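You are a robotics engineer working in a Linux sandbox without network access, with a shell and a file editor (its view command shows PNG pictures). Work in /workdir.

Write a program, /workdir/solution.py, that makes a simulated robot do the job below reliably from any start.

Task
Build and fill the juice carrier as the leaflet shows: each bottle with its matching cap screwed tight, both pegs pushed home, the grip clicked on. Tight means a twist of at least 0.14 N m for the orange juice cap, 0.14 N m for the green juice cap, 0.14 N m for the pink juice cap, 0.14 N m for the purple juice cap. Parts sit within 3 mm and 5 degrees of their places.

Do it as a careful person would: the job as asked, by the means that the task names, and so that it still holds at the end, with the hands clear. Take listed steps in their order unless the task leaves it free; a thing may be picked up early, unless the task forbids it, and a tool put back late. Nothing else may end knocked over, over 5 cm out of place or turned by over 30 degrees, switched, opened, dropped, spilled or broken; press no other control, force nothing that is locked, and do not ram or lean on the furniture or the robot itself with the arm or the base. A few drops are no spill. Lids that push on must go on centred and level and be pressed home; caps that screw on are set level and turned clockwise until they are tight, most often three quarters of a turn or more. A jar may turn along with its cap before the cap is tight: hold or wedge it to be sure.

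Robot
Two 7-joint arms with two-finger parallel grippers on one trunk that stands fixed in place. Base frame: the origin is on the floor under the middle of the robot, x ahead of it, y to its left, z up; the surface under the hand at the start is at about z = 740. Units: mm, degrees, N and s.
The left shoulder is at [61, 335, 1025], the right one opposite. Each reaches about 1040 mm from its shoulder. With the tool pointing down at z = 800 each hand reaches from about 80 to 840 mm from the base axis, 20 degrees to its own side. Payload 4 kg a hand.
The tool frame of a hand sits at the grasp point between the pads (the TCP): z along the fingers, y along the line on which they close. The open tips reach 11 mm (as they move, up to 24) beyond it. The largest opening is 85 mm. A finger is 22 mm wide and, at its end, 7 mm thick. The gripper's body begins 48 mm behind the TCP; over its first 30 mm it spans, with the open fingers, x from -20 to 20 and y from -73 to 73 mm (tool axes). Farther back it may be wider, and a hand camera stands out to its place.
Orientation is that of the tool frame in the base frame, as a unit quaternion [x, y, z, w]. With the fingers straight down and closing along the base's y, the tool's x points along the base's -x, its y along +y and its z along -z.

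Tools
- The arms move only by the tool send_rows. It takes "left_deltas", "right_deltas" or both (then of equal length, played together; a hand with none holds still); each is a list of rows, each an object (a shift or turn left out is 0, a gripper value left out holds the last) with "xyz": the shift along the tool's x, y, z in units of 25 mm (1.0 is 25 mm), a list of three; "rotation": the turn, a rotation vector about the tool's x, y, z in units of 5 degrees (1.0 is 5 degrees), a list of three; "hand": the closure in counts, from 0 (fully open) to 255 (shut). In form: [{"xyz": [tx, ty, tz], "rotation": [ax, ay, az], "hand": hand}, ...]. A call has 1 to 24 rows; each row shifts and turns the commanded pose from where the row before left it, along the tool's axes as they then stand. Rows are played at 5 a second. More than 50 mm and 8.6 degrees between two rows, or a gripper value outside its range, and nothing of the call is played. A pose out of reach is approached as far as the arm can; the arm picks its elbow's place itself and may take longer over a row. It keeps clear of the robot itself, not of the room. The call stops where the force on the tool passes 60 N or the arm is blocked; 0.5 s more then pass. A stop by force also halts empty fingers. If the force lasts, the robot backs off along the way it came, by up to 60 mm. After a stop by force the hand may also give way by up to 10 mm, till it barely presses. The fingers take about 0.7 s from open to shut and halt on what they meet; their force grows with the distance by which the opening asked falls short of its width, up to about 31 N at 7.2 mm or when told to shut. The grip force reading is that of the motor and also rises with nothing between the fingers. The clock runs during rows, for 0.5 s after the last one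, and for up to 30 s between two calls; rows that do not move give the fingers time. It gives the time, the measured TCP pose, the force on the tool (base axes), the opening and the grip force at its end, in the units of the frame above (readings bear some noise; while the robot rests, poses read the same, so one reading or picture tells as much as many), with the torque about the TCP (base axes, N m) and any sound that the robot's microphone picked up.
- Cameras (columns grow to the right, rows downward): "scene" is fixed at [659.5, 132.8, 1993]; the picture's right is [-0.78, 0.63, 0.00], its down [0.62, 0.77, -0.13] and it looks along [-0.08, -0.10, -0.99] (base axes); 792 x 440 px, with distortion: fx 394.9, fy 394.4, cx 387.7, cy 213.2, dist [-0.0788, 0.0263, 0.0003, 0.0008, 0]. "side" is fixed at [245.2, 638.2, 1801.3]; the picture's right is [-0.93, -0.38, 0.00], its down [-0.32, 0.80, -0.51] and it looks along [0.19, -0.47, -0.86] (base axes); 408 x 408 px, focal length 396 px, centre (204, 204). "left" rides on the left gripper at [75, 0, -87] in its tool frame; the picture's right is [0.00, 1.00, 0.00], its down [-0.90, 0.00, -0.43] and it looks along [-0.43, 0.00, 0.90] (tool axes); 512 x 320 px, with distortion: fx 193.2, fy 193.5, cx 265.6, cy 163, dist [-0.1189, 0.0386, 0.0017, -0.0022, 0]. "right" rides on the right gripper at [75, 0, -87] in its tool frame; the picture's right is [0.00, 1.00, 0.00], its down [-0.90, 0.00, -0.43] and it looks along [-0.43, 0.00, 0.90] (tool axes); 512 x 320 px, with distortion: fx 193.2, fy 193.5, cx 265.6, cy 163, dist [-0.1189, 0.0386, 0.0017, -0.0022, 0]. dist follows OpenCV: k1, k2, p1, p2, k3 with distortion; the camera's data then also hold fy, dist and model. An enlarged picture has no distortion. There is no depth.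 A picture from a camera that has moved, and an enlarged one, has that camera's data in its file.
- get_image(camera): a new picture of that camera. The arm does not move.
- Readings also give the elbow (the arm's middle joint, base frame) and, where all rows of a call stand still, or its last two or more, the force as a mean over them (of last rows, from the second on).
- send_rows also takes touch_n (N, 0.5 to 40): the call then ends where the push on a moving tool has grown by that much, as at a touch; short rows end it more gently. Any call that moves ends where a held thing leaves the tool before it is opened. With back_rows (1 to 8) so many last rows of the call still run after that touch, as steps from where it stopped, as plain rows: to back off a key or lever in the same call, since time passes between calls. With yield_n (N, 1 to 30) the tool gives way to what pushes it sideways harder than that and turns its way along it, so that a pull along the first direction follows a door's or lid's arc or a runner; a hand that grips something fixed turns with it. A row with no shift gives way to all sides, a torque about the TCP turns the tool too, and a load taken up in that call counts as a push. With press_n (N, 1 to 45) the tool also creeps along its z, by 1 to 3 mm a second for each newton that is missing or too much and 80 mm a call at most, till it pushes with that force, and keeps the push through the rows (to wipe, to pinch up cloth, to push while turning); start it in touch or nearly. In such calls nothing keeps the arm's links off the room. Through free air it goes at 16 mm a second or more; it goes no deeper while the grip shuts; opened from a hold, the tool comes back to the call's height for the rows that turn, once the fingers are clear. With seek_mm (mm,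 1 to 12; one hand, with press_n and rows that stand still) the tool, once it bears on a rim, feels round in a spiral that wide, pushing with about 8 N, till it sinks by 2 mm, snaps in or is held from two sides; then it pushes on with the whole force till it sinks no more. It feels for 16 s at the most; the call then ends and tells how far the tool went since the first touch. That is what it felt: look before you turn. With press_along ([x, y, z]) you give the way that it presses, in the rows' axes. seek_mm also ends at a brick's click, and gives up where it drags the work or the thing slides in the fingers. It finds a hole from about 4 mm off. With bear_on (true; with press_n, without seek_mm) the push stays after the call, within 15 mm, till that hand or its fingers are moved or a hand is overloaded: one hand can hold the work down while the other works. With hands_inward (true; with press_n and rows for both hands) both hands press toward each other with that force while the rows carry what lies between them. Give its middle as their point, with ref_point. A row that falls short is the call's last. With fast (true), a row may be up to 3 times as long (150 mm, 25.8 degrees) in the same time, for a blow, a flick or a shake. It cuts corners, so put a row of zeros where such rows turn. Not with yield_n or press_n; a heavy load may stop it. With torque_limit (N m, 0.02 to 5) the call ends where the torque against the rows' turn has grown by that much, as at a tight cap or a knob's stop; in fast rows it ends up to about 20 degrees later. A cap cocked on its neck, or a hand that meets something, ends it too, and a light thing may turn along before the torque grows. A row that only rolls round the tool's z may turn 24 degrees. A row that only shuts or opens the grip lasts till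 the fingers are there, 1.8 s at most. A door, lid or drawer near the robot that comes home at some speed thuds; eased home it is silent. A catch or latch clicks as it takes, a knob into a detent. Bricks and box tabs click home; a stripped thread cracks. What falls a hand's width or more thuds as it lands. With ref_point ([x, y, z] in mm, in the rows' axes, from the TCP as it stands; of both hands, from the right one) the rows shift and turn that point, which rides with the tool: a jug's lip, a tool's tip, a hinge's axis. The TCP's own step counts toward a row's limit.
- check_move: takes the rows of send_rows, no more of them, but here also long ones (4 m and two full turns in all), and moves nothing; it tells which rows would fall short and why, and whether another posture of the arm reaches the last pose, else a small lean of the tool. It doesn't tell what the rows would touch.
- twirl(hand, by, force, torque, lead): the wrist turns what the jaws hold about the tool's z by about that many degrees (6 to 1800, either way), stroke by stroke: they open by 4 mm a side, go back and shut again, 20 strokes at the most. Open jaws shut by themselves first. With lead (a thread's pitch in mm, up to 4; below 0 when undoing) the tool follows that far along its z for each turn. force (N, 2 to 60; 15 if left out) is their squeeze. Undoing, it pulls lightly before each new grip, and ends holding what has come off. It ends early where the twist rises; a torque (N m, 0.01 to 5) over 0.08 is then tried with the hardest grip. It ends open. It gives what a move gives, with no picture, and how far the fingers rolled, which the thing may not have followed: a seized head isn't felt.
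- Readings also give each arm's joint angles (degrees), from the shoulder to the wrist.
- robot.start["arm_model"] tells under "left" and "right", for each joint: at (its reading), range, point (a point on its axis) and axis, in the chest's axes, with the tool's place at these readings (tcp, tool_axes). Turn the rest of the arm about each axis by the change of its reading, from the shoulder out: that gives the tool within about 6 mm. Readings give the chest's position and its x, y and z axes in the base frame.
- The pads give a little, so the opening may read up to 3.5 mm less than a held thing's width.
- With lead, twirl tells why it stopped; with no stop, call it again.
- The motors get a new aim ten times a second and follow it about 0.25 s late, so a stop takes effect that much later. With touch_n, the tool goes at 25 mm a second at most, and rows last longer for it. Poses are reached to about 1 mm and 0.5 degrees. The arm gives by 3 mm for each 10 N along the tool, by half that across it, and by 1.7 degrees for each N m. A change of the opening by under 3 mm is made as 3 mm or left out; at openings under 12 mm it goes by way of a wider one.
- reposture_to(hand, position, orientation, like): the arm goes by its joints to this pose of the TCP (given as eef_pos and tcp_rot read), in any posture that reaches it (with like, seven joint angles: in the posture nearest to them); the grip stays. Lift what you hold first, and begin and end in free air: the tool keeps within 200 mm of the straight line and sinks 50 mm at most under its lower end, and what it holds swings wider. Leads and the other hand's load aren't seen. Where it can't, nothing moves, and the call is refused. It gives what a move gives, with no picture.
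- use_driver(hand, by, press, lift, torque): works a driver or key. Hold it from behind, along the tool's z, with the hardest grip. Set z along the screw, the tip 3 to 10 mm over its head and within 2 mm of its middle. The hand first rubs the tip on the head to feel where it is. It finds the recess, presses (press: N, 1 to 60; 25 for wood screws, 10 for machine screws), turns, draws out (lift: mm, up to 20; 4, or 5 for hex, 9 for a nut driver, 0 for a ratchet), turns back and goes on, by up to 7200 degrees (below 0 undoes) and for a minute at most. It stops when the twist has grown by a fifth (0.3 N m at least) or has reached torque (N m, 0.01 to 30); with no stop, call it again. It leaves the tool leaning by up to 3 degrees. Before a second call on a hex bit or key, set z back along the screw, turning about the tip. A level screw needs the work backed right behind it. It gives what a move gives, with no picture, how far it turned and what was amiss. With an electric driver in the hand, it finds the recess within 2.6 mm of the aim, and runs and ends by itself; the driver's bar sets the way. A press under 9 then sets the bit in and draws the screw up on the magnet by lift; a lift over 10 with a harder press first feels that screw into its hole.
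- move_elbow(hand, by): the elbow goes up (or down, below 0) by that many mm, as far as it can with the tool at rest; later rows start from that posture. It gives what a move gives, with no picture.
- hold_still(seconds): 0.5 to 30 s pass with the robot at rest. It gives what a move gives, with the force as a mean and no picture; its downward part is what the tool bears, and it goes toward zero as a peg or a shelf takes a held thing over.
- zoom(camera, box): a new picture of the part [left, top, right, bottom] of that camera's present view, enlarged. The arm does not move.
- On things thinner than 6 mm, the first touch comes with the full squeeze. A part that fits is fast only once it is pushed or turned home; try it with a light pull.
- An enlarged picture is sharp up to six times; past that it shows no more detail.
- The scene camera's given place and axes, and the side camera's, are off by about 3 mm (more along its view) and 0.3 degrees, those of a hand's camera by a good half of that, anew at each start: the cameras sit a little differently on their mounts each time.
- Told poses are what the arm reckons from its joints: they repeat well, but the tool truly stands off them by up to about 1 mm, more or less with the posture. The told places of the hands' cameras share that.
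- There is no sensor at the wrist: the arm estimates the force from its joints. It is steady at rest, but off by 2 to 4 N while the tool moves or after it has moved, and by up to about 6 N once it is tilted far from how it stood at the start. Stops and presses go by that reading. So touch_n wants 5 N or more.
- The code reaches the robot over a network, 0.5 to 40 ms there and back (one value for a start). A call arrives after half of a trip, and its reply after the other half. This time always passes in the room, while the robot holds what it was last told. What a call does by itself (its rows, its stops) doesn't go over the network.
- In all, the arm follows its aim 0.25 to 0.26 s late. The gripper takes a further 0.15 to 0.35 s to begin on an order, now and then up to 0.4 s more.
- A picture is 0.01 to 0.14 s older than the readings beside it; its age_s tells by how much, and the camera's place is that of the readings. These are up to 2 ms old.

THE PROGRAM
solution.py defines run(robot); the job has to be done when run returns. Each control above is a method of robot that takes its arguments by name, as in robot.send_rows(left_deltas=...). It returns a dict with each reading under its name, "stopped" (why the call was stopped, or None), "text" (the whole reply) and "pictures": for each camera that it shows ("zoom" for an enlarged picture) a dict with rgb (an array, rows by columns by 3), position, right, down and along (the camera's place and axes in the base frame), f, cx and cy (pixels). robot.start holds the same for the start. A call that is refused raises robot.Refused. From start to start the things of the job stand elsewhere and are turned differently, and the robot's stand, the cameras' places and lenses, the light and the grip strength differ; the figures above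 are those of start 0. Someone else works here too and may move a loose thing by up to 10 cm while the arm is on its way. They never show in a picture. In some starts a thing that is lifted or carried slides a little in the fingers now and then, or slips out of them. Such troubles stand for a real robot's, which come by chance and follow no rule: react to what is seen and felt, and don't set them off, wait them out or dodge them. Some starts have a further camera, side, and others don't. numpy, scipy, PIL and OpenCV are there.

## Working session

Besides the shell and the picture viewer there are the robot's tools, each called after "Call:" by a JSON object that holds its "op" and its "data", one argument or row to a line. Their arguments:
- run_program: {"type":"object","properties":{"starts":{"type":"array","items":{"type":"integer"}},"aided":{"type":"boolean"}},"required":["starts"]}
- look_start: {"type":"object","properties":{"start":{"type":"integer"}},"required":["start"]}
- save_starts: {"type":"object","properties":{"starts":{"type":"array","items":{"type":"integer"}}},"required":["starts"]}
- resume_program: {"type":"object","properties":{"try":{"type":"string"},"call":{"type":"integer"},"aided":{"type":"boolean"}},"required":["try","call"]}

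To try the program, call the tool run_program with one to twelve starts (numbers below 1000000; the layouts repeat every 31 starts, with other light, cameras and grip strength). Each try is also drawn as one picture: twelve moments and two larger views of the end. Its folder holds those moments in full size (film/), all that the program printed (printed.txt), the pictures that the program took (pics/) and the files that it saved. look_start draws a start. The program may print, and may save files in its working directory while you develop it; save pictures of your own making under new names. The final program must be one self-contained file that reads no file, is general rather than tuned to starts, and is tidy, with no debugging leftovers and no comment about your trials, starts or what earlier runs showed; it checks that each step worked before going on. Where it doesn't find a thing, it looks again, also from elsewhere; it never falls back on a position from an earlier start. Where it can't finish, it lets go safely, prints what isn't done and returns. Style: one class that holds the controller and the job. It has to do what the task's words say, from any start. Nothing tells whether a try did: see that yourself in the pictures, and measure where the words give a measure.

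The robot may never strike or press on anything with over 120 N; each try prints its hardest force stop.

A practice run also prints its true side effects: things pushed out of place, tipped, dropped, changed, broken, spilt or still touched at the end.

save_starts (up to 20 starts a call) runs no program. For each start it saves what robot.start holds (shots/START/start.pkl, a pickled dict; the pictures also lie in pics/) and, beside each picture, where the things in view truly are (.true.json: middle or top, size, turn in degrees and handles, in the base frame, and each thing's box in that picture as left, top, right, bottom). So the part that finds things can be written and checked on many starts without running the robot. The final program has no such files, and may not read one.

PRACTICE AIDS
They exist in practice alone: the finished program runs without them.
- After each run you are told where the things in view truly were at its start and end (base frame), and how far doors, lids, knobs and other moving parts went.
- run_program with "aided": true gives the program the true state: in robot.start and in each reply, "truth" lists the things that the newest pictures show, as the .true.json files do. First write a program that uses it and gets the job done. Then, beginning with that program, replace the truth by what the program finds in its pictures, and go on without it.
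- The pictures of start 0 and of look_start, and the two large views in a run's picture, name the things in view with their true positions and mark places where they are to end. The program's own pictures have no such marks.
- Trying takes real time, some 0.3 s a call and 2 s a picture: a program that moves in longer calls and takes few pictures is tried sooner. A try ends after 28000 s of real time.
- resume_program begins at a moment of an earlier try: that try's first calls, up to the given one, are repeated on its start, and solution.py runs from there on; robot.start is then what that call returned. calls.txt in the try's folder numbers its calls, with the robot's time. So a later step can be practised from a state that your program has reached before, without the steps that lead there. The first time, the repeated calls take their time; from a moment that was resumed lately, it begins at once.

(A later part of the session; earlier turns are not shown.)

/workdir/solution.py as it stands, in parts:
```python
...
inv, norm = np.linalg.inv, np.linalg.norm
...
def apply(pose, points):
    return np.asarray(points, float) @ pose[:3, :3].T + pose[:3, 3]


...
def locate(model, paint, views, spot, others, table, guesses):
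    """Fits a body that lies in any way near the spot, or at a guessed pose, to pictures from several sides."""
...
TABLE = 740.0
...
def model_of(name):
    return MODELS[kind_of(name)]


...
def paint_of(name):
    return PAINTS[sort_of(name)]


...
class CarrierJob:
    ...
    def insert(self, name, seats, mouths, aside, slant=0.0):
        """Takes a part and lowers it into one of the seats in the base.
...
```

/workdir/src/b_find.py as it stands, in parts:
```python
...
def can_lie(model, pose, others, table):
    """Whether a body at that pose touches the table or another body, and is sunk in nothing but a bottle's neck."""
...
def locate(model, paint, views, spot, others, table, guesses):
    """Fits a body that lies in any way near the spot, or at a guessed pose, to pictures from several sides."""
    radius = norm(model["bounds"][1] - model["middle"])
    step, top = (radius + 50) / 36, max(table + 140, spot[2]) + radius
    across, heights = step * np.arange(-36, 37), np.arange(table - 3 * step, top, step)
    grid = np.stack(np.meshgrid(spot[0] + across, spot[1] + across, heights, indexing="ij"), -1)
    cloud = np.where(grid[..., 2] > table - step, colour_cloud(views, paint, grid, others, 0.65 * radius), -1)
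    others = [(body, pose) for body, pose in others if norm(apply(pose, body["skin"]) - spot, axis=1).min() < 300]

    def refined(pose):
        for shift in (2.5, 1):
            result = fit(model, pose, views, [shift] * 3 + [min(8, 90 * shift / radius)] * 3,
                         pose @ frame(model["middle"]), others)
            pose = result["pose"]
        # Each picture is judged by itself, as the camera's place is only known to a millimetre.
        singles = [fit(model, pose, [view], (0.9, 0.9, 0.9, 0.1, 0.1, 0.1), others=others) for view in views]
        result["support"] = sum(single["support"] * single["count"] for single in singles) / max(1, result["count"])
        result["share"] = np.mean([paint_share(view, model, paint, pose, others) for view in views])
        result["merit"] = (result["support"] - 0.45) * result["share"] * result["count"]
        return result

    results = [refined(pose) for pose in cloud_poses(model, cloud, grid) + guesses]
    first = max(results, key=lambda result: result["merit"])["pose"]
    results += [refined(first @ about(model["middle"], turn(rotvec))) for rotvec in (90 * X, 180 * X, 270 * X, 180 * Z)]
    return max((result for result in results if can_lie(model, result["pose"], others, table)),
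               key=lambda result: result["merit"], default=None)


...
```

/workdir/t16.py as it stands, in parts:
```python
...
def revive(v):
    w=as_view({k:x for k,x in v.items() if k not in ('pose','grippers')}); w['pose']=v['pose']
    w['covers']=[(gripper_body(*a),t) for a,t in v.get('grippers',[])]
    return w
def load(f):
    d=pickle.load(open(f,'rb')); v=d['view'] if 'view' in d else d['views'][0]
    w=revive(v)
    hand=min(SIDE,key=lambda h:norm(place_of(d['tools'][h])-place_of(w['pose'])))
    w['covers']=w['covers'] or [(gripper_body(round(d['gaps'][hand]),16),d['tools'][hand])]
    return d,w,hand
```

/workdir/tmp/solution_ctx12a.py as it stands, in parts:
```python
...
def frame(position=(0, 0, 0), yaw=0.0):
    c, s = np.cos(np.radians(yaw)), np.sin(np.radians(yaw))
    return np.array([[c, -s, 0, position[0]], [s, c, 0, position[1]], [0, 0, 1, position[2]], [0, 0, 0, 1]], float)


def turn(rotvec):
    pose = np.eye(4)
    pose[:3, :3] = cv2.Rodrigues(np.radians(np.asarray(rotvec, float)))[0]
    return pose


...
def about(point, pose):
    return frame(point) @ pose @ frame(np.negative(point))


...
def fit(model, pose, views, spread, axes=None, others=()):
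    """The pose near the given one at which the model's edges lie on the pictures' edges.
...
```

```bash
cd /workdir && sed -n 1,400p src/e_job.py
```

```text
    # -------------------------------------------------------------- planning

    def choose(self, name, pose, goals, grasps, rise=20.0, hands=SIDE):
        """Cost, hand, grasp and goal of the best way to take a thing from that pose to one of the goals."""
        points, options = self.obstacles(name), []
        for hand, hold in itertools.product(hands, grasps):
            tool = pose @ hold["pick"]
            cost = self.effort(hand, tool)
            if cost < np.inf:
                ready = within_reach(hand, tool @ frame(-85 * Z))
                cost = hold["cost"] + max(cost, strain(hand, frame(25 * Z) @ tool), min(20, strain(hand, ready)) / 2)
            for goal in goals if cost < np.inf else ():
                tool = goal @ hold["pose"]
                placing = max(self.effort(hand, tool), strain(hand, frame(rise * Z) @ tool))
                options.append((cost + placing, hand, hold, goal))
        best, known = (np.inf, None, None, None), {}

        def crowding(tool, width, opening):
            key = tool.tobytes()
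            if key not in known:
                known[key] = self.crowding(tool, width, opening, points)
            return known[key]

        for cost, hand, hold, goal in sorted(options, key=rank):
            if cost >= best[0]:
                break
            cost += crowding(pose @ hold["pick"], hold["width"], hold["opening"])
            if cost < best[0]:
                cost += crowding(frame(3 * Z) @ goal @ hold["pose"], hold["width"], min(85, hold["width"] + 8))
            if cost < best[0]:
                best = (cost, hand, hold, goal)
        return best

    def free_places(self, name, hands=SIDE, taken=None):
        """Poses on the table with room round them, away from the base or from the taken pose, the handiest first."""
        grid = np.array(list(itertools.product(range(330, 760, 25), range(-450, 451, 25))), float)
        taken = place_of(self.pose("base") if taken is None else taken)
        room = np.minimum(cKDTree(self.obstacles(name)[:, :2]).query(grid)[0], norm(grid - taken[:2], axis=1) - 150)
        room -= norm(model_of(name)["corners"][:, :2], axis=1).max()
        here = place_of(self.pose(name))[:2]
        taker = max(hands, key=lambda hand: SIDE[hand] * here[1])
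        spans = [norm(grid - SHOULDER[:2] * (1, side), axis=1) for side in (SIDE[taker], np.sign(here[1]))]
        cost = np.abs(spans[0] - 520) + 2 * (spans[1] - 650).clip(0)
        cost += 0.6 * norm(grid - here, axis=1) + 4 * (70 - room).clip(0)
        places = []
        for k in np.argsort(cost):
            if room[k] > 20 and len(places) < 4 and all(norm(grid[k] - other) > 70 for other in places):
                places.append(grid[k])
        return [frame((*place, self.table), yaw) for place in places for yaw in range(0, 360, 30)]

    def plan(self, name, goals, rise, hands=SIDE):
        """Hand, grasp and goal to take a part to one of the goals. An awkward one is first moved to a better place."""
        kind = kind_of(name)
        cost, *choice = self.choose(name, self.pose(name), goals, GRASPS[kind], rise, hands)
        if cost > 9 and name not in RACK_SLOTS and not self.is_on_neck(name):
            stops = [(self.choose(name, place, goals, GRASPS[kind], rise, hands)[0], place)
                     for place in self.free_places(name, hands) if yaw_of(place) % 360 < SYMMETRY[kind] - 1]
            least = min([later for later, _ in stops], default=np.inf)
            places = [place @ frame(yaw=yaw) for later, place in stops if later <= least + 2
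                      for yaw in range(0, 360, SYMMETRY[kind])]
            first, *move = self.choose(name, self.pose(name), places, ROUGH_GRASPS[kind])
            if max(first, least) + 3 < cost:
                self.relocate(name, *move)
                self.survey(name)
                cost, *choice = self.choose(name, self.pose(name), goals, GRASPS[kind], rise, hands)
        if cost == np.inf:
            self.make_room(name)
        return choice

    def way_from(self, name, taken):
        """Cost, hand, grasp and goal of the best way to move a thing away from that pose."""
        return self.choose(name, self.pose(name), self.free_places(name, taken=taken), ROUGH_GRASPS[kind_of(name)])

    def make_room(self, name):
        """For a part that cannot be gripped: moves its nearest neighbour away or drags it clear. Ends this attempt."""
        skin = apply(self.pose(name), model_of(name)["skin"])
        staying = (name, "base", "rack", "leaflet", "handle", *self.built)
        distances = {other: cKDTree(skin).query(self.corners(other))[0].min() for other in self.things
                     if other not in staying and not self.has_fallen(other)}
        for other in sorted(distances, key=distances.get):
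            cost, *move = self.way_from(other, self.pose(name)) if distances[other] < 70 else [np.inf]
            if cost < np.inf:
                self.relocate(other, *move)
                break
        else:
            if self.is_loose(name) and np.ptp(skin[:, 2]) < 55:
                self.drag(name, *self.way_to_drag(name))
        raise Setback(f"there was no room to grip the {name}")

    def way_to_drag(self, name):
        """Hand, pose with the shut fingers on top of a low part, and the shift that takes it into the open."""
        skin, points = apply(self.pose(name), model_of(name)["skin"]), self.obstacles(name)
        top, room, options = skin[skin[:, 2] > skin[:, 2].max() - 2].mean(0), cKDTree(points), []
        for heading in range(0, 360, 20):
            shift = apply(frame(yaw=heading), 60 * X)
            gaps = [min(40, room.query(skin + share * shift)[0].min()) for share in (0, 0.15, 0.3, 0.6, 1)]
            cost = abs((top + shift)[0] - 520) / 3 + max(0, abs((top + shift)[1]) - 450)
            options.append((cost - gaps[-1] - 3 * min(gaps[1:]), heading, shift))
        shift, options = min(options)[2], []
        for hand, heading, lean, spin in itertools.product(SIDE, range(0, 360, 45), (0, 25, 50), range(0, 360, 60)):
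            tool = frame(top, heading) @ turn(lean * Y) @ DOWN @ frame(-20 * Z, spin)
            tool = frame((top[2] - lowest_point(tool, 0)) * Z) @ tool
            cost = lean / 10 + sum(self.effort(hand, frame(way) @ tool) for way in (30 * Z, shift))
            options.append((cost, hand, tool))
        for cost, hand, tool in sorted(options, key=rank):
            stations = [frame(way) @ tool for way in (30 * Z, 0 * Z, shift / 2, shift)]
            if cost < np.inf and min(self.clearance(station, 0, points) for station in stations) > 3:
                return hand, tool, shift
        raise Setback(f"the {name} is out of reach")

    def drag(self, name, hand, tool, shift):
        self.reach(hand, frame(30 * Z) @ tool, 0)
        self.slide(hand, frame(-14 * Z) @ tool, 3, touch_n=6)
        self.slide(hand, frame(shift - Z) @ self.aim[hand], 5)
        self.doubt(name)
        self.slide(hand, frame(30 * Z) @ self.aim[hand], 10)

    def seats(self, name, *seats):
        """The poses that a part may have in those seats in the base."""
        yaws = range(0, 360, SYMMETRY[kind_of(name)])
        return [self.pose("base") @ seat @ frame(yaw=yaw) for seat in seats for yaw in yaws]

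    # -------------------------------------------------------------- picking and placing

    def observe(self, name, views, shift, angle):
        """Notes exactly where pictures show a thing."""
        result = self.refine(name, views, shift, angle)
        loose = self.is_loose(name)
        if result["count"] < 30 and not loose:
            return
        if result["support"] < 0.3 or (loose and result["share"] < 0.25):
            self.doubt(name)
            raise Setback(f"the {name} is not where it was")
        self.note(name, result["pose"])

    def inspect(self, hand, name, tool, shift=4.0, angle=4.0):
        """Looks at a thing from that pose of the hand."""
        self.reach(hand, tool)
        self.observe(name, [self.picture(hand, self.corners(name), 20)], shift, angle)

    def grip(self, hand, name, hold):
        """Goes in with the open fingers and shuts them on a thing."""
        tool = self.pose(name) @ hold["pick"]
        tool = frame(max(0, self.table + 0.8 - lowest_point(tool, hold["width"])) * Z) @ tool
        self.slide(hand, tool @ frame(-40 * Z), gap=hold["opening"])
        arrived = self.slide(hand, tool, 10, touch_n=8)
        if arrived:
            self.set_gap(hand, 0)
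        if not (arrived and -4 < self.gap(hand) - hold["width"] < hold["slack"]):
            self.set_gap(hand, hold["opening"])
            if self.has_fallen(name):
                self.missed[hand].append(tool)
            self.doubt(name)
            raise Setback(f"the fingers {'missed' if arrived else 'met something beside'} the {name}")
        along = place_of(inv(self.pose(name) @ hold["pick"]) @ self.tool(hand)) * (1, 0, 1)
        self.held[hand] = name, frame(-along) @ inv(hold["pose"])
        self.grip_gap[hand] = min(self.gap(hand), hold["width"])

    def take(self, hand, name, hold):
        """Looks at a thing from close by, grips it and lifts it. A cap stays on its bottle."""
        self.inspect(hand, name, self.pose(name) @ hold["pick"] @ frame(-85 * Z))
        self.grip(hand, name, hold)
        way = self.pose(name)[:3, 2] if name in self.racked else Z
        self.origin, self.racked = self.things.pop(name), [other for other in self.racked if other != name]
        if not self.is_on_neck(name):
            self.slide(hand, frame((30 if name == "handle" else 25) * way) @ self.aim[hand], 10)

    def let_go(self, hand, opening, back=45.0):
        """Opens the fingers and draws them back."""
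        if self.held[hand]:
            name = self.held[hand][0]
            self.things[name], self.held[hand] = self.pose(name), None
        self.set_gap(hand, opening)
        self.slide(hand, within_reach(hand, self.aim[hand] @ frame(-back * Z)), 20)

    def carry(self, hand, goal):
        """Takes the held thing to that pose."""
        tool = goal @ inv(self.held[hand][1])
        if is_level(tool) != is_level(self.aim[hand]):
            self.prepare(hand, tool)
        self.travel(hand, tool)

    def lower(self, hand, goal, step=5.0, touch=6.0):
        """Moves the held thing straight to that pose, or till it touches. Returns how far it is short."""
        tool = goal @ inv(self.held[hand][1])
        way = unit(place_of(tool) - place_of(self.aim[hand]))
        self.slide(hand, tool, step, touch_n=touch)
        return (place_of(tool) - place_of(self.tool(hand))) @ way

    def set_down(self, hand, goal):
        """Puts the held thing down at that pose."""
        name = self.held[hand][0]
        self.carry(hand, frame(25 * Z) @ goal)
        self.check_load(hand, [self.picture(hand, self.corners(name), 20)])
        self.carry(hand, frame(22 * Z) @ goal)
        self.lower(hand, frame(-1.5 * Z) @ goal)
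        self.let_go(hand, self.gap(hand) + (10 if name in RACK_SLOTS else 24))
        self.things[name] = goal

    def put_aside(self, hand):
        """Stands the held thing on a free place, or else puts it back where it was."""
        (name, held), points = self.held[hand], self.obstacles(self.held[hand][0])
        places = [] if name in ("base", "handle") else self.free_places(name, [hand])
        costs = [self.effort(hand, place @ inv(held)) for place in places]
        costs = [cost + self.crowding(frame(3 * Z) @ place @ inv(held), self.gap(hand), self.gap(hand), points)
                 if cost < 30 else cost for cost, place in zip(costs, places)]
        self.set_down(hand, [*places, self.origin][np.argmin([*costs, 30])])

    def relocate(self, name, hand, hold, goal):
        if hand is None:
            raise Setback(f"there is no way to move the {name}")
        self.take(hand, name, hold)
        self.set_down(hand, goal)

    def check_load(self, hand, views):
        """Fits the held thing to pictures: it may have slid or swung between the pads, a board even far."""
        name, axes = self.held[hand][0], self.tool(hand) @ frame(16 * Z)
        near = (0.3, 0.4, 1.2, 0.4, 0.8, 0.4) if len(views) == 1 else (1.4, 0.5, 2, 0.5, 2, 0.5)
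        swung = [moved(self.pose(name), axes, (0, 0, 0, 0, angle, 0)) for angle in range(-54, 55, 12)
                 if name in RACK_SLOTS and len(views) > 1]
        result = fit_twice(model_of(name), self.pose(name), views, near, (4, 0.5, 5, 0.5, 6, 0.5), axes,
                           self.bodies(name), swung)
        self.seen(name, views, result)
        self.held[hand] = (name, inv(self.tool(hand)) @ result["pose"])

    def side_view(self, hand, host, *names):
        """A picture of things by that hand's camera, made to agree with what is known of the host's pose."""
        view, model = self.picture(hand, self.corners(host, *names), 5), model_of(host)
        result = fit(model, self.pose(host), [view], (1.2, 1.2, 1.2, 0.1, 0.1, 0.1),
                     frame(apply(self.pose(host), model["middle"])), self.bodies(host))
        self.seen(host, [view], result)
        if result["support"] > 0.4:
            view = {**view, "pose": self.pose(host) @ inv(result["pose"]) @ view["pose"]}
        return view

    def watch(self, hand, name, later):
        """Takes the free hand to where it sees the other's load from the side. Returns whether it got there."""
        points, across = apply(self.pose(name), model_of(name)["edges"][:, 0]), self.aim[OTHER[hand]][:3, 1]
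        post = self.vantage(hand, points[::len(points) // 50], lambda ray: abs(ray @ across), name, later)
        if post is not None:
            with contextlib.suppress(Setback):
                self.prepare(hand, post)
                self.travel(hand, post, 85)
                return True
        self.park(hand)
        return False

    def line_up(self, hand, hosts, place, seat):
        """Carries the held part to a place before its seat, both relative to the last host. Both hands look at them."""
        (name, held), other = self.held[hand], OTHER[hand]
        self.carry(hand, self.pose(hosts[-1]) @ place)
        seated = self.pose(hosts[-1]) @ seat @ inv(held)
        watched = self.watch(other, name, [seated, seated @ frame(-70 * Z)])
        for _ in range(3):
            self.carry(hand, self.pose(hosts[-1]) @ place)
            views = [self.picture(hand, self.corners(name, *hosts), 3)]
            for host in hosts:
                self.observe(host, views, 1.5, 1.5)
            self.check_load(hand, [*views, self.side_view(other, hosts[0], name)] if watched else views)
            error = inv(self.pose(hosts[-1]) @ place) @ self.pose(name)
            if norm(rotvec_of(error)) > 15:
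                raise Setback(f"the {name} has turned in the fingers")
            if norm(place_of(error)) < 7 and norm(rotvec_of(error)) < 4:
                return

    def ease_in(self, hand, start, depth, radius):
        """Lowers the held part from that pose in small loops, so that it finds the edges of its opening.

        A slat's loops are longer than wide, as its ends are hard to see. Returns whether the part sank freely.
        """
        name, back = self.held[hand][0], inv(self.held[hand][1])
        radii = np.array([radius + (kind_of(name) == "slat"), radius])
        self.slide(hand, start @ back, 15)
        height, poses = self.tool(hand)[2, 3], []
        for k, share in enumerate(np.linspace(0, 1, 3 * int(depth) + 1)[1:]):
            x, y = radii * (np.cos(1.25 * k), np.sin(1.25 * k)) * min(1, 3 * np.sin(np.pi * share))
            poses.append(start @ frame((x, y, -depth * share)) @ back)
        return self.follow(hand, poses, touch_n=8) and height - self.tool(hand)[2, 3] > depth - 1.8

    def feed(self, hand, goal, mouths):
        """Lowers the held part into its seat, circling at the heights of the mouths and wherever it catches."""
        name, mouths, catches = self.held[hand][0], list(mouths), 0
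        while catches < 3:
            if mouths:
                start = goal @ frame((mouths.pop(0) + 2) * Z)
                free = self.pose(name)[2, 3] < start[2, 3] + 8 or self.lower(hand, start) < 2
                free = free and self.ease_in(hand, start, min(7, start[2, 3] - goal[2, 3]), 1 + 0.6 * catches)
            else:
                free = self.lower(hand, goal @ frame(-1 * Z)) < 4
                if free:
                    return True
            if not free:
                catches += 1
                mouths.insert(0, self.pose(name)[2, 3] - goal[2, 3] + 3)
        return False

    def misfit(self, hand, name, seat):
        """Looks at a part in the carrier and notes its pose. Returns that pose relative to its seat."""
        views = [self.picture(hand, self.corners("base", name), 5)]
        self.observe("base", views, 3, 2)
        self.things[name] = self.pose("base") @ seat
        if norm(place_of(self.aim[OTHER[hand]]) - place_of(self.pose(name))) < 400:
            views.append(self.side_view(OTHER[hand], "base", name))
        crooked = [self.pose(name) @ about(63 * side * X, turn(side * angle * Y))
                   for side in (-1, 1) for angle in (8, 16, 24, 32) if kind_of(name) == "slat"]
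        result = fit_twice(model_of(name), self.pose(name), views, (1.5, 1.5, 1.5, 1, 1, 2), (6, 3, 6, 2, 3, 4),
                           others=self.bodies(name), rivals=crooked)
        result["share"] = paint_share(views[0], model_of(name), paint_of(name), result["pose"], self.bodies(name))
        self.seen(name, views, result)
        if result["weakest"] < 0.38 or result["share"] < 0.12:
            self.lose(name)
            raise Setback(f"the {name} is not in its seat")
        self.things[name] = result["pose"]
        self.astray.pop(name, None)
        return inv(self.pose("base") @ seat) @ result["pose"]

    def confirm(self, name, seats, tolerance):
        """Counts a part as built if it was seen within so many mm and degrees of a seat. Returns whether it was."""
        for goal in self.seats(name, *seats):
            error = inv(goal) @ self.pose(name)
            if max(norm(place_of(error)), norm(rotvec_of(error))) < tolerance:
                self.things[name] = goal
                self.built.append(name)
        return name in self.built

    # -------------------------------------------------------------- fallen parts

    def resting(self, name, pose):
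        """The part turned like that pose, on the table over the origin."""
        pose = frame(-place_of(pose)) @ pose
        return frame((self.table - apply(pose, model_of(name)["corners"])[:, 2].min()) * Z) @ pose

    def pinches_for(self, name, *poses):
        """The holds in which the hand comes from above when the part has any of these poses."""
        return [hold for hold in pinches(kind_of(name)) if all(from_above(pose, hold, self.table) for pose in poses)]

    def way_to_rest(self, name, rest, later):
        """Cost, hand, grasp, goal and start of the best way to lay a fallen part down in that way on a free place.

        The place is one from which the part can well be turned on, into one of the later rests.
        """
        goals = [place @ frame(-self.table * Z) @ rest for place in self.free_places(name)]
        holds = [(extra + hold["cost"], inv(rest) @ pose @ hold["pose"], hold) for extra, other in later
                 for pose in same_poses(name, rest) for hold in self.pinches_for(name, other, pose)]
        holds = [{**hold, "cost": cost, "pose": tool, "pick": tool} for cost, tool, hold in sorted(holds, key=rank)]
        costs = [self.choose(name, goal, [goal], holds[:40])[0] for goal in goals]
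        goals = [goal for goal, cost in zip(goals, costs) if cost <= min(costs) + 6]
        options = [(*self.choose(name, pose, goals, self.pinches_for(name, rest, pose)), pose)
                   for pose in same_poses(name, self.pose(name))]
        return min(options, key=rank)

    def turn_up(self, name):
        """Stands a fallen part upright, with one hand or from hand to hand; or else lays it down so that it can be."""
        pose, upright = self.pose(name), [(0, frame(self.table * Z))]
        sides = [(25, self.resting(name, turn(rotvec))) for rotvec in SIDE_TURNS.get(kind_of(name), [])]
        options = []
        for rests, later in ((upright, []), (sides, upright), ([(50, self.resting(name, pose))], upright + sides),
                             ([(100, self.resting(name, pose))], [])):
            for extra, rest in rests:
                if all(option[0] > extra for option in options):
                    cost, *way = self.way_to_rest(name, rest, later)
                    options.append((cost + extra, *way))
        if name in RACK_SLOTS:
            holds = [hold for hold in self.pinches_for(name, pose)
                     if hold["width"] > 6 and partners(name, hold["pose"], hold["width"])]
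            cost, hand, hold, _ = self.choose(name, pose, [pose], holds)
            options.append((cost / 2 + 15, hand, hold, None, pose))
        cost, hand, hold, goal, self.things[name] = min(options, key=rank)
        if cost == np.inf:
            self.make_room(name)
        elif goal is not None:
            self.relocate(name, hand, hold, goal)
        else:
            self.take(hand, name, hold)
            self.hand_over(hand)
            self.put_aside(OTHER[hand])

    def meeting(self, giver):
        """The pose in the air at which the other hand can best take over the held board, and its hold."""
        (name, held), taker = self.held[giver], OTHER[giver]
        points, options = self.obstacles(name)[::2], []
        for hold in partners(name, inv(held), round(self.gap(giver))):
            level = swing(-inv(held)[:3, 2] - hold["pose"][:3, 2], Z) @ frame(-model_of(name)["middle"])
            for x, y, height, yaw in itertools.product((380, 480), (-120, 0, 120), (90, 170, 260), range(0, 360, 20)):
                pose = frame((x, y, self.table + height), yaw) @ level
                tools = {giver: pose @ inv(held), taker: pose @ hold["pose"]}
                cost = sum(self.effort(hand, tools[hand] @ frame(-back * Z)) for hand in SIDE for back in (0, 85))
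                options.append((cost + hold["cost"] + height / 50, tools, pose, hold))
        for cost, tools, pose, hold in sorted(options, key=rank):
            if cost < np.inf and arms_apart(tools) > 200 and all(
                    self.clearance(tools[hand], 60, points, self.held[hand]) > 25 for hand in SIDE):
                return pose, hold
        raise Setback(f"there is no room to hand over the {name}")

    def hand_over(self, giver):
        name, taker = self.held[giver][0], OTHER[giver]
        pose, hold = self.meeting(giver)
        self.carry(giver, pose)
        self.prepare(taker, pose @ hold["pose"])
```

```bash
cd /workdir && sed -n 400,763p src/e_job.py; cat tmp/q.py
```

```text
        self.prepare(taker, pose @ hold["pose"])
        self.travel(taker, pose @ hold["pose"] @ frame(-85 * Z), 85)
        self.check_load(giver, [self.picture(hand, self.corners(name), 15) for hand in SIDE])
        self.grip(taker, name, hold)
        self.held[giver] = None
        self.set_gap(giver, self.gap(giver) + 16)
        self.slide(giver, self.aim[giver] @ frame(-70 * Z), 20)
        self.park(giver)

    # -------------------------------------------------------------- the steps of the leaflet

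    def working_place(self):
        """A place for the base that both hands reach well, and the loose things that are in the way there."""
        room = np.array([[(-92, -88, 0), (92, 88, 40)], [(-100, -135, 60), (100, 135, 300)]], float)
        bodies = {name: apply(pose, model_of(name)["skin"][::3]) for name, pose in self.things.items()
                  if name != "base"}
        options = []
        for x, y in itertools.product(range(400, 541, 20), range(-100, 61, 20)):
            spot = frame((x, y, self.table), 105)
            free = {name: box_distance(apply(inv(spot), points), room) for name, points in bodies.items()}
            blocking = [name for name in free if free[name] < 3]
            cost = norm((x - 450, 1.5 * y)) + 4 * max(0, 20 - min(v for v in free.values() if v >= 3))
            cost += sum(1e4 if name in ("leaflet", "rack", *self.racked) else 110 for name in blocking)
            options.append((cost, spot, blocking))
        return min(options, key=rank)[1:]

    def place_base(self, name):
        """Brings the base within reach of both hands, with its peg holes to the left and right."""
        if self.scene_error is None:
            before = self.pose(name)
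            hand = "left" if before[1, 3] > 0 else "right"
            self.inspect(hand, name, upright_tool(hand, place_of(before) + 190 * Z), 8, 3)
            self.scene_error = frame((place_of(self.pose(name)) - place_of(before)) * (1, 1, 0))
            self.things.update({other: self.scene_error @ pose for other, pose in self.things.items() if other != name})
        spot, blocking = self.working_place()
        for other in blocking:
            self.relocate(other, *self.way_from(other, spot)[1:])
            self.survey(name)
        error = inv(spot) @ self.pose(name)
        if norm(place_of(error)) > 8 or abs(wrap(yaw_of(error), 180)) > 6:
            hand, *move = self.choose(name, self.pose(name), [spot, spot @ frame(yaw=180)], GRASPS[name])[1:]
            self.relocate(name, hand, *move)
        for hand in sorted(SIDE, key=lambda hand: abs(self.aim[hand][1, 3])):
            self.calibrate(hand)

    def insert(self, name, seats, mouths, aside, slant=0.0):
        """Takes a part and lowers it into one of the seats in the base.

        It is lined up that far aside of the seat. With a slant it goes in foot outward, along the outer walls.
        """
        if self.confirm(name, seats, 3):                   # it has slipped out of the fingers into its place
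            return
        hand, hold, goal = self.plan(name, self.seats(name, *seats), mouths[0] + 8)
        seat = inv(self.pose("base")) @ goal
        outward = np.sign(place_of(seat) + 1)
        chute = moved(seat, frame(place_of(seat)), slant * np.r_[0.75 * outward, np.cross(outward, Z)])
        above = chute @ frame((mouths[0] + 8) * Z)
        if is_level(goal @ hold["pose"]):
            self.inspect(hand, "base", upright_tool(hand, place_of(self.pose("base")) + 200 * Z))
        self.take(hand, name, hold)
        self.bound_for[name] = [seat]
        for _ in range(3):
            self.line_up(hand, ["base"], frame(aside * outward) @ above, seat)
            self.carry(hand, self.pose("base") @ above)
            if self.feed(hand, self.pose("base") @ chute, mouths):
                break
            self.slide(hand, self.pose("base") @ above @ inv(self.held[hand][1]), 15)
        else:
            raise Setback(f"the {name} does not go in")
        if slant:
            self.slide(hand, self.aim[hand] @ self.held[hand][1] @ inv(chute) @ seat @ inv(self.held[hand][1]), 3)
        self.let_go(hand, hold["width"] + 8, 70)
        self.misfit(hand, name, seat)
        if not self.confirm(name, [seat], 5):
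            raise Setback(f"the {name} does not sit right")

    def free_seats(self, name, seats):
        taken = [place_of(inv(self.pose("base")) @ self.pose(other)) for other in self.built
                 if kind_of(other) == kind_of(name)]
        return [seat for seat in seats if all(norm(place_of(seat) - place) > 25 for place in taken)]

    def fit_slat(self, name):
        height = 12 if "plain" in name else 42
        seats = self.free_seats(name, [frame((0, y, height)) for y in (62.25, -62.25)])
        self.insert(name, seats, (78 - height,), 25 * Y)

    def fit_divider(self, name):
        seat = frame(12 * Z, 90)
        if name in self.racked and abs((inv(self.pose("rack")) @ self.pose(name))[0, 3]) < 20:
            self.free_divider(seat)
        self.insert(name, [seat], (60, 8), 95 * X)

    def free_divider(self, seat):
        """Slides the divider along its slot till one end stands out far enough from the handle board to be gripped."""
        start, points, options = self.pose("divider"), self.obstacles("divider"), []
        for side in (-1, 1):
            end = start @ frame(42 * side * X)
            later = min(100, self.choose("divider", end, self.seats("divider", seat), GRASPS["divider"], 68)[0])
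            for hand, pitch, roll in itertools.product(SIDE, (-20, -30, -40), (0, 8, -8)):
                pusher = frame((-72 * side, 0, 52)) @ turn(roll * X) @ grasp((0, 0, 0), 0, 0, 90, pitch)["pose"]
                cost = sum(self.effort(hand, tool) + max(0, 10 - self.clearance(tool, 0, points))
                           for tool in (start @ pusher, end @ pusher))
                options.append((cost + later + abs(roll) / 4, hand, side, pusher))
        _, hand, side, pusher = min(options, key=rank)
        self.inspect(hand, "divider", start @ pusher @ frame(-85 * Z))
        start = self.pose("divider")
        ready = start @ frame(-7 * side * X) @ pusher
        self.slide(hand, ready @ frame(-45 * Z), gap=0)
        if not self.slide(hand, ready, 10, touch_n=8):
            raise Setback("the fingers met something beside the divider")
        self.slide(hand, start @ frame(42 * side * X) @ pusher, 6, touch_n=8)
        self.things["divider"] = start @ frame((inv(start) @ self.tool(hand) @ inv(pusher))[0, 3] * X)
        self.slide(hand, self.aim[hand] @ frame(-45 * Z))

    def fit_bottle(self, name):
        self.insert(name, [frame((*CELLS[name.split()[0]], 12))], (66, 8), 0 * X, slant=3)

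    def fit_cap(self, name):
        bottle = name.replace("cap", "bottle")
        seats = [self.pose(bottle) @ frame(CAP_HEIGHT * Z, yaw) for yaw in range(0, 360, 30)]
        hand, hold, goal = self.plan(name, seats, 20)
        seat = inv(self.pose(bottle)) @ goal
        self.take(hand, name, hold)
        for _ in range(3):
            on_neck = self.is_on_neck(name)
            if not on_neck:
                self.line_up(hand, ["base", bottle], seat @ frame(27 * Z - 40 * hold["pose"][:3, 0]), seat)
                goal = self.pose(bottle) @ seat
                self.carry(hand, goal @ frame(22 * Z))
                on_neck = self.feed(hand, goal @ frame(4.5 * Z), (7.5,))
            if on_neck and self.screw_on(hand, hold, goal[2, 3]):
                break
            self.slide(hand, frame(20 * Z) @ self.aim[hand], 3)
        else:
            raise Setback(f"the {name} does not screw on")
        self.let_go(hand, 50)
        self.things[name] = self.pose(bottle) @ seat
        self.built.append(name)
        self.inspect(hand, "base", self.aim[hand] @ frame(-50 * Z), 5, 6)

    def regrip(self, hand, tool):
        """Takes the cap anew from that pose, while it sits on the neck."""
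        self.set_gap(hand, 50)
        self.slide(hand, tool, 3, touch_n=8)
        self.set_gap(hand, 0)
        self.check_hold(hand)

    def screw_on(self, hand, hold, height):
        """Turns the held cap till it is tight at that height. If it does not run down, it is taken off again.

        The tool is first set square over the neck, as a leaning one climbs off the cap while it turns.
        """
        name = self.held[hand][0]
        goal = frame((*place_of(self.pose(name))[:2], height), yaw_of(self.pose(name)))
        square = goal @ hold["pose"]
        self.lower(hand, goal @ frame(-3 * Z), 2)
        self.regrip(hand, frame(3.5 * Z) @ square)
        self.held[hand] = name, inv(hold["pose"])
        reply = self.call("twirl", hand=hand, by=900, force=20, torque=TIGHT, lead=PITCH)
        self.reset_aim(hand)
        self.regrip(hand, frame((square - self.aim[hand])[2, 3] * Z) @ self.aim[hand])
        if "twist" not in str(reply["stopped"]) or reply["fingers rolled"] < 270:
            self.call("twirl", hand=hand, by=-600, force=20, lead=-PITCH)
            self.reset_aim(hand)
            self.set_gap(hand, 0)
            return False
        # Last turns with the hardest grip, till the twist is felt to last or the whole carrier has turned along.
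        for _ in range(4):
            rows = [{}] * 2 + [{"rotation": [0, 0, 0.3]}] * 4 + [{}] * 2
            twist = self.call("send_rows", **{f"{hand}_deltas": rows}, press_n=8)[f"{hand}_moment"][2]
            if twist - reply[f"{hand}_moment"][2] > TIGHT:
                break
        self.reset_aim(hand)
        self.slide(hand, self.aim[hand] @ frame(-1.5 * Z, -8), 1)      # the bottle stands square in its cell again
        return True

    def fit_handle(self, name):
        self.insert(name, [frame(12 * Z)], (66, 30, 8), 60 * Z)

    def wall(self, hand):
        """The base's pose, turned so that its x axis points out of the peg hole on that hand's side."""
        base = self.pose("base")
        return base @ frame(yaw=0 if base[1, 0] * SIDE[hand] > 0 else 180)

    def peg_in(self, hand):
        """The peg that is in the hole on that hand's side."""
        back = inv(self.wall(hand))
        return next((peg for peg in PEGS if peg in self.built and (back @ self.pose(peg))[0, 3] > 0), None)

    def stand_by(self, hand, x, gap, distance):
        """Brings the finger tips level with the peg hole, that far from touching at x. Returns the touching pose."""
        touching = self.wall(hand) @ grasp((x, 0, 59.5), gap, gap, 180, -25, inset=0)["pose"] @ frame(11 * X)
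        clear, near = [frame(d * self.wall(hand)[:3, 0]) @ touching for d in (distance + 12, distance)]
        self.prepare(hand, clear)
        self.travel(hand, clear @ frame(-60 * Z), gap)
        if not self.slide(hand, clear, 12, touch_n=8):
            raise Setback("the fingers met something beside the carrier")
        self.slide(hand, near, 6)
        return touching

    def squeeze(self, hand, home):
        """Pushes a peg till the tool is at home, while the other hand backs the carrier. Returns what is left."""
        other, inward = OTHER[hand], -self.wall(hand)[:3, 0]
        backing = self.stand_by(other, WALL, 44, 3)
        start = dict(self.aim)
        for advance in np.arange(3, 50, 2.5):
            free = self.slide_both({hand: frame(advance * inward) @ start[hand],
                                    other: frame(-advance * inward) @ start[other]}, 4)
            short = place_of(home - self.tool(hand) + self.tool(other) - backing) @ inward
            push = (self.force(other) - self.force(hand)) @ inward / 2
            if not free or short < -6 or push > (40 if 2 < short < 16 else 26):
                break
        self.slide_both({arm: self.tool(arm) for arm in SIDE}, 4)
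        self.note("base", frame(place_of(self.tool(other) - backing) @ inward * inward) @ self.pose("base"))
        self.slide(other, frame(12 * inward) @ self.aim[other], 6)
        self.slide(other, self.aim[other] @ frame(-60 * Z), 20)
        return short

    def fit_peg(self, name):
        """Pushes a peg into a free hole, with the hand on that side."""
        leftmost = max((peg for peg in PEGS if peg in self.things), key=lambda peg: self.pose(peg)[1, 3])
        hand = min(SIDE, key=lambda hand: (self.peg_in(hand) is not None, (hand == "left") != (name == leftmost)))
        seat = inv(self.pose("base")) @ self.wall(hand) @ frame(PEG_SEAT)
        _, hold, _ = self.plan(name, [self.pose("base") @ seat @ frame(10 * X)], 20, [hand])
        self.take(hand, name, hold)
        self.carry(hand, self.pose("base") @ seat @ frame((100, 0, 15)))
        for _ in range(3):
            self.line_up(hand, ["base"], seat @ frame(32 * X), seat)
            self.slide(hand, self.pose("base") @ seat @ frame(24 * X) @ inv(self.held[hand][1]), 3)
            self.lower(hand, self.pose("base") @ seat @ frame(12 * X), 1.5, 15)
            self.observe("base", [self.picture(hand, self.corners(name, "base"), 3)], 4, 3)
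            if self.squeeze(hand, self.pose("base") @ seat @ inv(self.held[hand][1])) < 15:
                break
            self.slide(hand, frame(15 * self.pose(name)[:3, 0]) @ self.aim[hand], 3)
        else:
            raise Setback(f"the {name} does not go in")
        self.let_go(hand, 30)
        self.built.append(name)

    def peg_standing_out(self, hand):
        """How far the peg on that hand's side is from home, as seen from straight above."""
        seat = self.wall(hand) @ frame(PEG_SEAT)
        self.reach(hand, upright_tool(hand, place_of(seat) + 180 * Z) @ frame(-75 * X))
        return self.misfit(hand, self.peg_in(hand), inv(self.pose("base")) @ seat)[0, 3]

    def press_pegs(self, _):
        """Looks at both pegs, and pushes with the shut fingers on one that is not home."""
        for hand in SIDE:
            distance = self.peg_standing_out(hand)
            if distance > 1.3:
                self.squeeze(hand, self.stand_by(hand, PEG_SEAT[0] + 8.75, 0, distance + 3))
                self.slide(hand, frame(12 * self.wall(hand)[:3, 0]) @ self.aim[hand], 6)
                self.slide(hand, self.aim[hand] @ frame(-60 * Z), 20)
                if self.peg_standing_out(hand) > 2.2:
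                    raise Setback("a peg is not home")

    def fit_grip(self, name):
        self.sounds.clear()
        hand, hold, goal = self.plan(name, self.seats(name, frame(183 * Z)), 30)
        seat = inv(self.pose("handle")) @ goal
        self.take(hand, name, hold)
        self.line_up(hand, ["handle"], seat @ frame((0, 25, 24)), seat)
        goal = self.pose("handle") @ seat
        self.carry(hand, goal @ frame(24 * Z))
        self.ease_in(hand, goal @ frame(17 * Z), 6, 0.8)
        if self.lower(hand, goal @ frame(-2 * Z), 2, 7) > 8:
            raise Setback("the grip does not go over the handle")
        self.let_go(hand, 28, 30)
        self.things[name] = goal
        self.built.append(name)

    def click_grip(self, name):
        """Presses the grip down with the shut fingers till it snaps in."""
        tips = [grasp((0, 0, 20), 0, 0, yaw, inset=0)["pose"] for yaw in (0, 180)]
        _, hand, tip = min(((self.effort(hand, self.pose(name) @ tip), hand, tip) for hand in SIDE for tip in tips),
                           key=rank)
        self.inspect(hand, name, self.pose(name) @ tip @ frame(-70 * Z), 2, 2)
        pusher = self.pose(name) @ tip
        self.slide(hand, pusher @ frame(-30 * Z), gap=0)
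        self.slide(hand, pusher @ frame(-5 * Z), 10)
        for depth in range(0, 42, 3):
            self.aim[hand], rows = pusher @ frame(depth * Z), rows_along(self.aim[hand], [pusher @ frame(depth * Z)])
            if self.call("send_rows", **{f"{hand}_deltas": rows})["stopped"]:
                self.reset_aim(hand)
            if self.reading["stopped"] or self.force(hand)[2] > (20 if self.sounds else 50):
                break
        self.slide(hand, pusher @ frame(-70 * Z), 15)
        if not self.sounds:
            raise Setback("the grip did not click")

    # -------------------------------------------------------------- the job

    def recover(self):
        """After a setback: draws the hands back, and puts down what is held."""
        for hand, load in sorted(self.held.items(), key=lambda item: item[1] is not None):
            self.reset_aim(hand)
            way = -50 * self.aim[hand][:3, 2]
            if load:
                way = 35 * self.pose(load[0])[:3, 0] if load[0] in PEGS else 80 * Z
            if self.aim[hand][2, 3] < self.table + 250:
                self.slide(hand, within_reach(hand, frame(way) @ self.aim[hand]), 10, touch_n=15)
        for hand in SIDE:
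            if self.held[hand]:
                name = self.held[hand][0]
                self.park(OTHER[hand])
                if kind_of(name) in PINCH_LINES and not self.astray:
                    self.survey("base")
                self.put_aside(hand)
                if kind_of(name) in PINCH_LINES:
                    self.doubt(name)

    def clear_hands(self):
        """Lowers whatever is still held onto the table or what stands on it, lets go, and takes both hands away."""
        for hand in SIDE:
            if self.held[hand]:
                self.reset_aim(hand)
                corners = self.corners(self.held[hand][0])
                inward = corners.mean(0)[:2].clip((400, -520), (900, 520)) - corners.mean(0)[:2]
                for way in ((*inward, 0), (self.table - corners[:, 2].min()) * Z):
                    self.slide(hand, frame(way) @ self.aim[hand], 10, touch_n=6)
                self.let_go(hand, self.gap(hand) + 12)
        self.park_both()

    def steps(self):
        """The steps that are still to do, in the leaflet's order: title, the thing that it needs, and method."""
        parts = [(f"{colour} slat {k}", self.fit_slat) for colour in ("plain", "green") for k in (1, 2)]
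        parts += [("divider", self.fit_divider), *[(f"{colour} bottle", self.fit_bottle) for colour in CELLS]]
        parts += [*[(f"{colour} cap", self.fit_cap) for colour in CELLS], ("handle", self.fit_handle)]
        parts += [(peg, self.fit_peg) for peg in PEGS]
        steps = [("placing the base", "base", self.place_base), *[(name, name, step) for name, step in parts],
                 ("pressing the pegs", "base", self.press_pegs),
                 ("grip", "grip", self.fit_grip), ("clicking the grip", "grip", self.click_grip)]
        return [step for step in steps if step[0] not in self.built + self.finished]

    def attempt(self, title, action):
        try:
            action()
        except (Setback, self.robot.Refused, ValueError, LookupError, cv2.error) as trouble:
            print(f"{title}: {trouble}")
            return False
        return True

    def do_step(self, title, name, step):
        self.survey(name)
        for other in KIT:
            for _ in range(4):
                if self.has_fallen(other):
                    self.turn_up(other)
        step(name)
        if title != name:
            self.finished.append(title)

    def run(self):
        setbacks = []
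        while self.steps():
            title, name, step = self.steps()[0]
            if not self.attempt(title, lambda: self.do_step(title, name, step)):
                setbacks.append(title)
                recovered = any(self.attempt("drawing back", self.recover) for _ in range(3))
                if not recovered or setbacks.count(title) > 11:
                    break
        any(self.attempt("clearing the hands", self.clear_hands) for _ in range(3))
        left = [title for title, _, _ in self.steps()]
        print(f"Not done: {', '.join(left)}." if left else "The carrier is built and filled.")
import sys; sys.path.insert(0,'/workdir')
from t16 import *
import solution
true=pickle.load(open('runs/062_start99999/f105.pkl','rb'))['new']
keep=solution.cloud_poses
for f in ('f085','f090','f095','f100'):
    d=pickle.load(open(f'runs/062_start99999/{f}.pkl','rb')); name=d['name']; m=model_of(name)
    others=[(model_of(o),p) for o,p in d['things'].items()]
    views=[revive(v) for v in d['views']]
    def spy(model,cloud,grid):
        P=keep(model,cloud,grid); step=grid[1,0,0,0]-grid[0,0,0,0]
        sc=lambda p: map_coordinates(cloud,((apply(p,m['skin'])-grid[0,0,0])/step).T,order=1,cval=-1).mean()
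        print(f,'true score',round(sc(true),2),[(round(sc(p),2),apply(inv(true)@p,m['middle']).round().astype(int).tolist(),round((inv(true)@p)[2,2],2)) for p in P[:14:2]].__repr__().replace('np.float64',''))
        return []
    solution.cloud_poses=spy
    r=locate(m,paint_of(name),views,d['spot'],others,TABLE,[true])
    print(r and (r['support'],r['count'],r['share'],apply(r['pose'],m['middle'])))
```

```bash
cd /workdir && cp -r src tmp/src_ctx13a && cat > tmp/q2.py <<'EOF'
import sys,time; sys.path.insert(0,'/workdir')
from t16 import *
import solution
true=pickle.load(open('runs/062_start99999/f105.pkl','rb'))['new']
for f in ('f085','f090','f095','f100','f105'):
    d=pickle.load(open(f'runs/062_start99999/{f}.pkl','rb')); name=d['name']; m=model_of(name)
    others=[(model_of(o),p) for o,p in d['things'].items()]
    views=[revive(v) for v in d['views']]
    t=time.time()
    r=locate(m,paint_of(name),views,d['spot'],others,TABLE,[])
    print(f,np.round(d['spot']),r and (round(r['support'],2),r['count'],round(r['share'],2),apply(inv(true)@r['pose'],m['middle']).round()-m['middle'],round((inv(true)@r['pose'])[2,2],2)),round(time.time()-t))
EOF
python3 tmp/q2.py; grep -n "locate(" -B32 -A22 src/d_arm.py
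```

```text
f085 [481. -21. 818.] (np.float64(0.43), 539, np.float32(0.76), array([  6. ,  -5. , -20.7]), np.float64(-1.0)) 7
f090 [481. -21. 818.] (np.float64(0.46), 548, np.float32(0.71), array([  1. ,   6. , -25.7]), np.float64(-1.0)) 7
f095 [481. -21. 818.] (np.float64(0.46), 291, np.float32(0.7), array([ 38. ,   4. , -50.7]), np.float64(-0.21)) 6
f100 [481. -21. 818.] (np.float64(0.41), 376, np.float32(0.64), array([ 24. ,  -6. , -23.7]), np.float64(0.99)) 6
f105 [452.  15. 849.] (np.float64(0.62), 536, np.float32(0.74), array([0. , 0. , 0.3]), np.float64(1.0)) 7
537-            if not self.is_known(name) and name not in self.loads():
538-                least = 0.55 if name in self.astray else 0.25
539-                if not (name in self.astray and self.hunt(name, view, changed) or self.find(view, name, least)):
540-                    self.look_around(name, least)
541-                self.astray.pop(name, None)
542-
543-    def likely_spots(self, name, radius, top, changed):
544-        """Where a fallen part may be: at patches of its colour and under where it was, low or on what stands there."""
545-        mass = cv2.GaussianBlur(paint_map(top, paint_of(name)) * (top["vacant"] + changed) / 255, (0, 0), radius / 4)
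546-        spots = []
547-        while len(spots) < 3 and mass.max() > 0.08:
548-            peak = cv2.minMaxLoc(mass)[3]
549-            cv2.circle(mass, peak, int(radius + 30), 0, -1)
550-            spots += filter(in_work_area, [point_under(top, peak, self.table + 20)])
551-        last, points = apply(self.astray[name], model_of(name)["middle"]), self.obstacles()
552-        spots.insert(1, np.r_[last[:2], self.table + 40])
553-        for spot in spots[:2]:
554-            perch = points[norm((points - spot)[:, :2], axis=1) < 20 + radius / 4, 2].max(initial=0)
555-            if self.table + 50 < perch < last[2] + radius:
556-                spots.insert(0, np.r_[spot[:2], perch])
557-        return spots
558-
559-    def hunt(self, name, top, changed):
560-        """Searches for a part that may have fallen, however it lies. Returns whether it was found."""
561-        model, paint = model_of(name), paint_of(name)
562-        radius = norm(model["bounds"][1] - model["middle"])
563-        seats = [self.pose("base") @ seat for seat in self.bound_for.get(name, ())]
564-        for spot in self.likely_spots(name, radius, top, changed):
565-            views = self.views_round(spot, radius + 45)
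566-            for view, other in itertools.product(views, self.things):
567-                if paint_of(other) == paint:
568-                    blank_out(view, model_of(other), self.things[other])
569:            result = len(views) > 1 and locate(model, paint, views, spot, self.bodies(), self.table, seats)
570-            self.hunted(name, views, spot, result)
571-            if result and result["merit"] > 0.08 * max(result["count"], 100):
572-                pose = rolled_right(model, views, result["pose"], self.bodies()) if name == "grip" else result["pose"]
573-                pose = at_rest(model, pose, self.table)
574-                if name.startswith("green slat") and not reads_upright(views, pose):
575-                    pose = pose @ about(model["middle"], turn(180 * X))
576-                self.things[name] = max(same_poses(name, pose), key=lambda pose: pose[2, 2])
577-                if self.is_on_neck(name):
578-                    self.things[name] = frame(place_of(pose))
579-                return True
580-        return False
581-
582-    def views_round(self, spot, radius):
583-        """Pictures of a place from three sides, other ones each time, by the hand that is nearer to it."""
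584-        hand, views, rays = "left" if spot[1] > 0 else "right", [], []
585-        first = unit(np.r_[self.rng.uniform(-0.7, 0.7, 2), 1])
586-
587-        def worth(ray):
588-            return np.prod(np.linalg.svd([*rays, ray])[1]) if rays else ray @ first
589-
590-        self.park(OTHER[hand])
591-        for _ in range(3):
```

```bash
cd /workdir && cat ed.py && python3 - <<'EOF'
import re
p='src/b_find.py'
s=open(p).read()
old=s[s.index("    def refined(pose):"):s.index("        # Each picture is judged by itself")]
new='''    def refined(pose, shifts=(2.5, 1)):
        for shift in shifts:
            result = fit(model, pose, views, [shift] * 3 + [min(8, 90 * shift / radius)] * 3,
                         pose @ frame(model["middle"]), others)
            pose = result["pose"]
'''
s=s.replace(old,new)
old='''    return max((result for result in results if can_lie('''
new='''    along = radius / 3 * np.eye(3)[np.ptp(model["bounds"], axis=0).argmax()]
    results += [refined(first @ frame(side * along) @ about(model["middle"], turn(angle * Y)), (6, 2.5, 1))
                for side in (-1, 1) for angle in (0, 180)]
    return max((result for result in results if can_lie('''
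s=s.replace(old,new)
open(p,'w').write(s)
EOF
./build.sh dev.py y.py && python3 tmp/q2.py; cat hunts3.py; cat hunts2.py
```

```text
def sub(path, old, new, count=1):
    s=open(path).read()
    assert old in s, (path, old[:60])
    open(path,'w').write(s.replace(old,new,count))
def between(path, a, b, new):
    s=open(path).read()
    i=s.index(a); j=s.index(b,i+1)
    open(path,'w').write(s[:i]+new+s[j:])
ok 0.5
f085 [481. -21. 818.] (np.float64(0.79), 592, np.float32(0.76), array([-1. ,  1. , -1.7]), np.float64(1.0)) 9
f090 [481. -21. 818.] (np.float64(0.46), 548, np.float32(0.71), array([  1. ,   6. , -25.7]), np.float64(-1.0)) 7
f095 [481. -21. 818.] (np.float64(0.56), 261, np.float32(0.74), array([ 37. ,   3. , -47.7]), np.float64(-0.14)) 6
f100 [481. -21. 818.] (np.float64(0.69), 472, np.float32(0.73), array([-1. ,  1. , -1.7]), np.float64(1.0)) 7
f105 [452.  15. 849.] (np.float64(0.62), 536, np.float32(0.74), array([0. , 0. , 0.3]), np.float64(1.0)) 8
import sys,glob,pickle,time,os
os.environ['OMP_NUM_THREADS']='1'; os.environ['OPENBLAS_NUM_THREADS']='1'
from t16 import *
from multiprocessing import Pool
def one(f):
    cv2.setNumThreads(1)
    d=pickle.load(open(f,'rb')); name=d['name']
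    g=[d['things']['base']@frame((*CELLS['orange'],12))]
    others=[(model_of(o),p) for o,p in d['things'].items()]
    s=f"{f[5:]:25s}"
    for low in (0.45,0.85):
        views=[revive(v) for v in d['views']]
        r=locate(model_of(name),((-2, 22), (low, 3), (-0.6, 0.5)),views,d['spot'],others,TABLE,g)
        if r: s+=f" | {r['support']:.2f}/{r['count']:3d} col {r['share']:.2f} M {r['merit']/max(100,r['count']):5.2f} {apply(r['pose'],model_of(name)['middle']).round().astype(int).tolist()} ax {r['pose'][:3,2].round(1).tolist()}"
        else: s+=" | None"
    return s
if __name__=='__main__':
    C=[f[:f.index('_hunt_')]+'.pkl' for f in sorted(glob.glob('runs/0[4-6]*/f*_hunt_orange_bottle.jpg'))]
    C=[c for c in C if '056_start52299' not in c or 'f09' in c]
    with Pool(2) as p:
        for s in p.imap(one,C): print(s,flush=True)
import sys,glob,pickle,time,os
os.environ['OMP_NUM_THREADS']='1'; os.environ['OPENBLAS_NUM_THREADS']='1'
from t16 import *
import solution
from multiprocessing import Pool
def seats_of(name):
    k=kind_of(name)
    if k=='bottle': return [frame((*CELLS[name.split()[0]],12))]
    if k=='slat': return [frame((0,y,12 if 'plain' in name else 42)) for y in (62.25,-62.25)]
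    if k=='divider': return [frame(12*Z,90)]
    if k=='handle': return [frame(12*Z)]
    return []
def one(f):
    cv2.setNumThreads(1)
    d=pickle.load(open(f,'rb')); name=d['name']
    g=[d['things']['base']@s for s in seats_of(name)]
    g=[p for p in g if norm((place_of(p)-d['spot'])[:2])<70]
    if not g: return None
    views=[revive(v) for v in d['views']]
    for v in views:
        for o,p in d['things'].items():
            if paint_of(o)==paint_of(name): blank_out(v,model_of(o),p)
    others=[(model_of(o),p) for o,p in d['things'].items()]
    s=f"{f[5:]:24s} {name:14s}"
    keep=solution.cloud_poses
    for only in (1,0):
        solution.cloud_poses=(lambda *a: []) if only else keep
        r=locate(model_of(name),paint_of(name),views,d['spot'],others,TABLE,g)
        if r:
            e=min(norm(apply(r['pose'],model_of(name)['middle'])-apply(p,model_of(name)['middle'])) for p in g)
            s+=f" | sup {r['support']:.2f}/{r['count']:4d} col {r['share']:.2f} M {r['merit']/max(100,r['count']):5.2f} off {e:5.1f} up {r['pose'][2,2]:5.2f}"
        else: s+=" | None"
    return s
if __name__=='__main__':
    C=[f[:f.index('_hunt_')]+'.pkl' for f in sorted(glob.glob('runs/05[2-9]_*/f*_hunt_*.jpg'))]
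    with Pool(2) as p:
        for s in p.imap(one,C):
            if s: print(s,flush=True)
```

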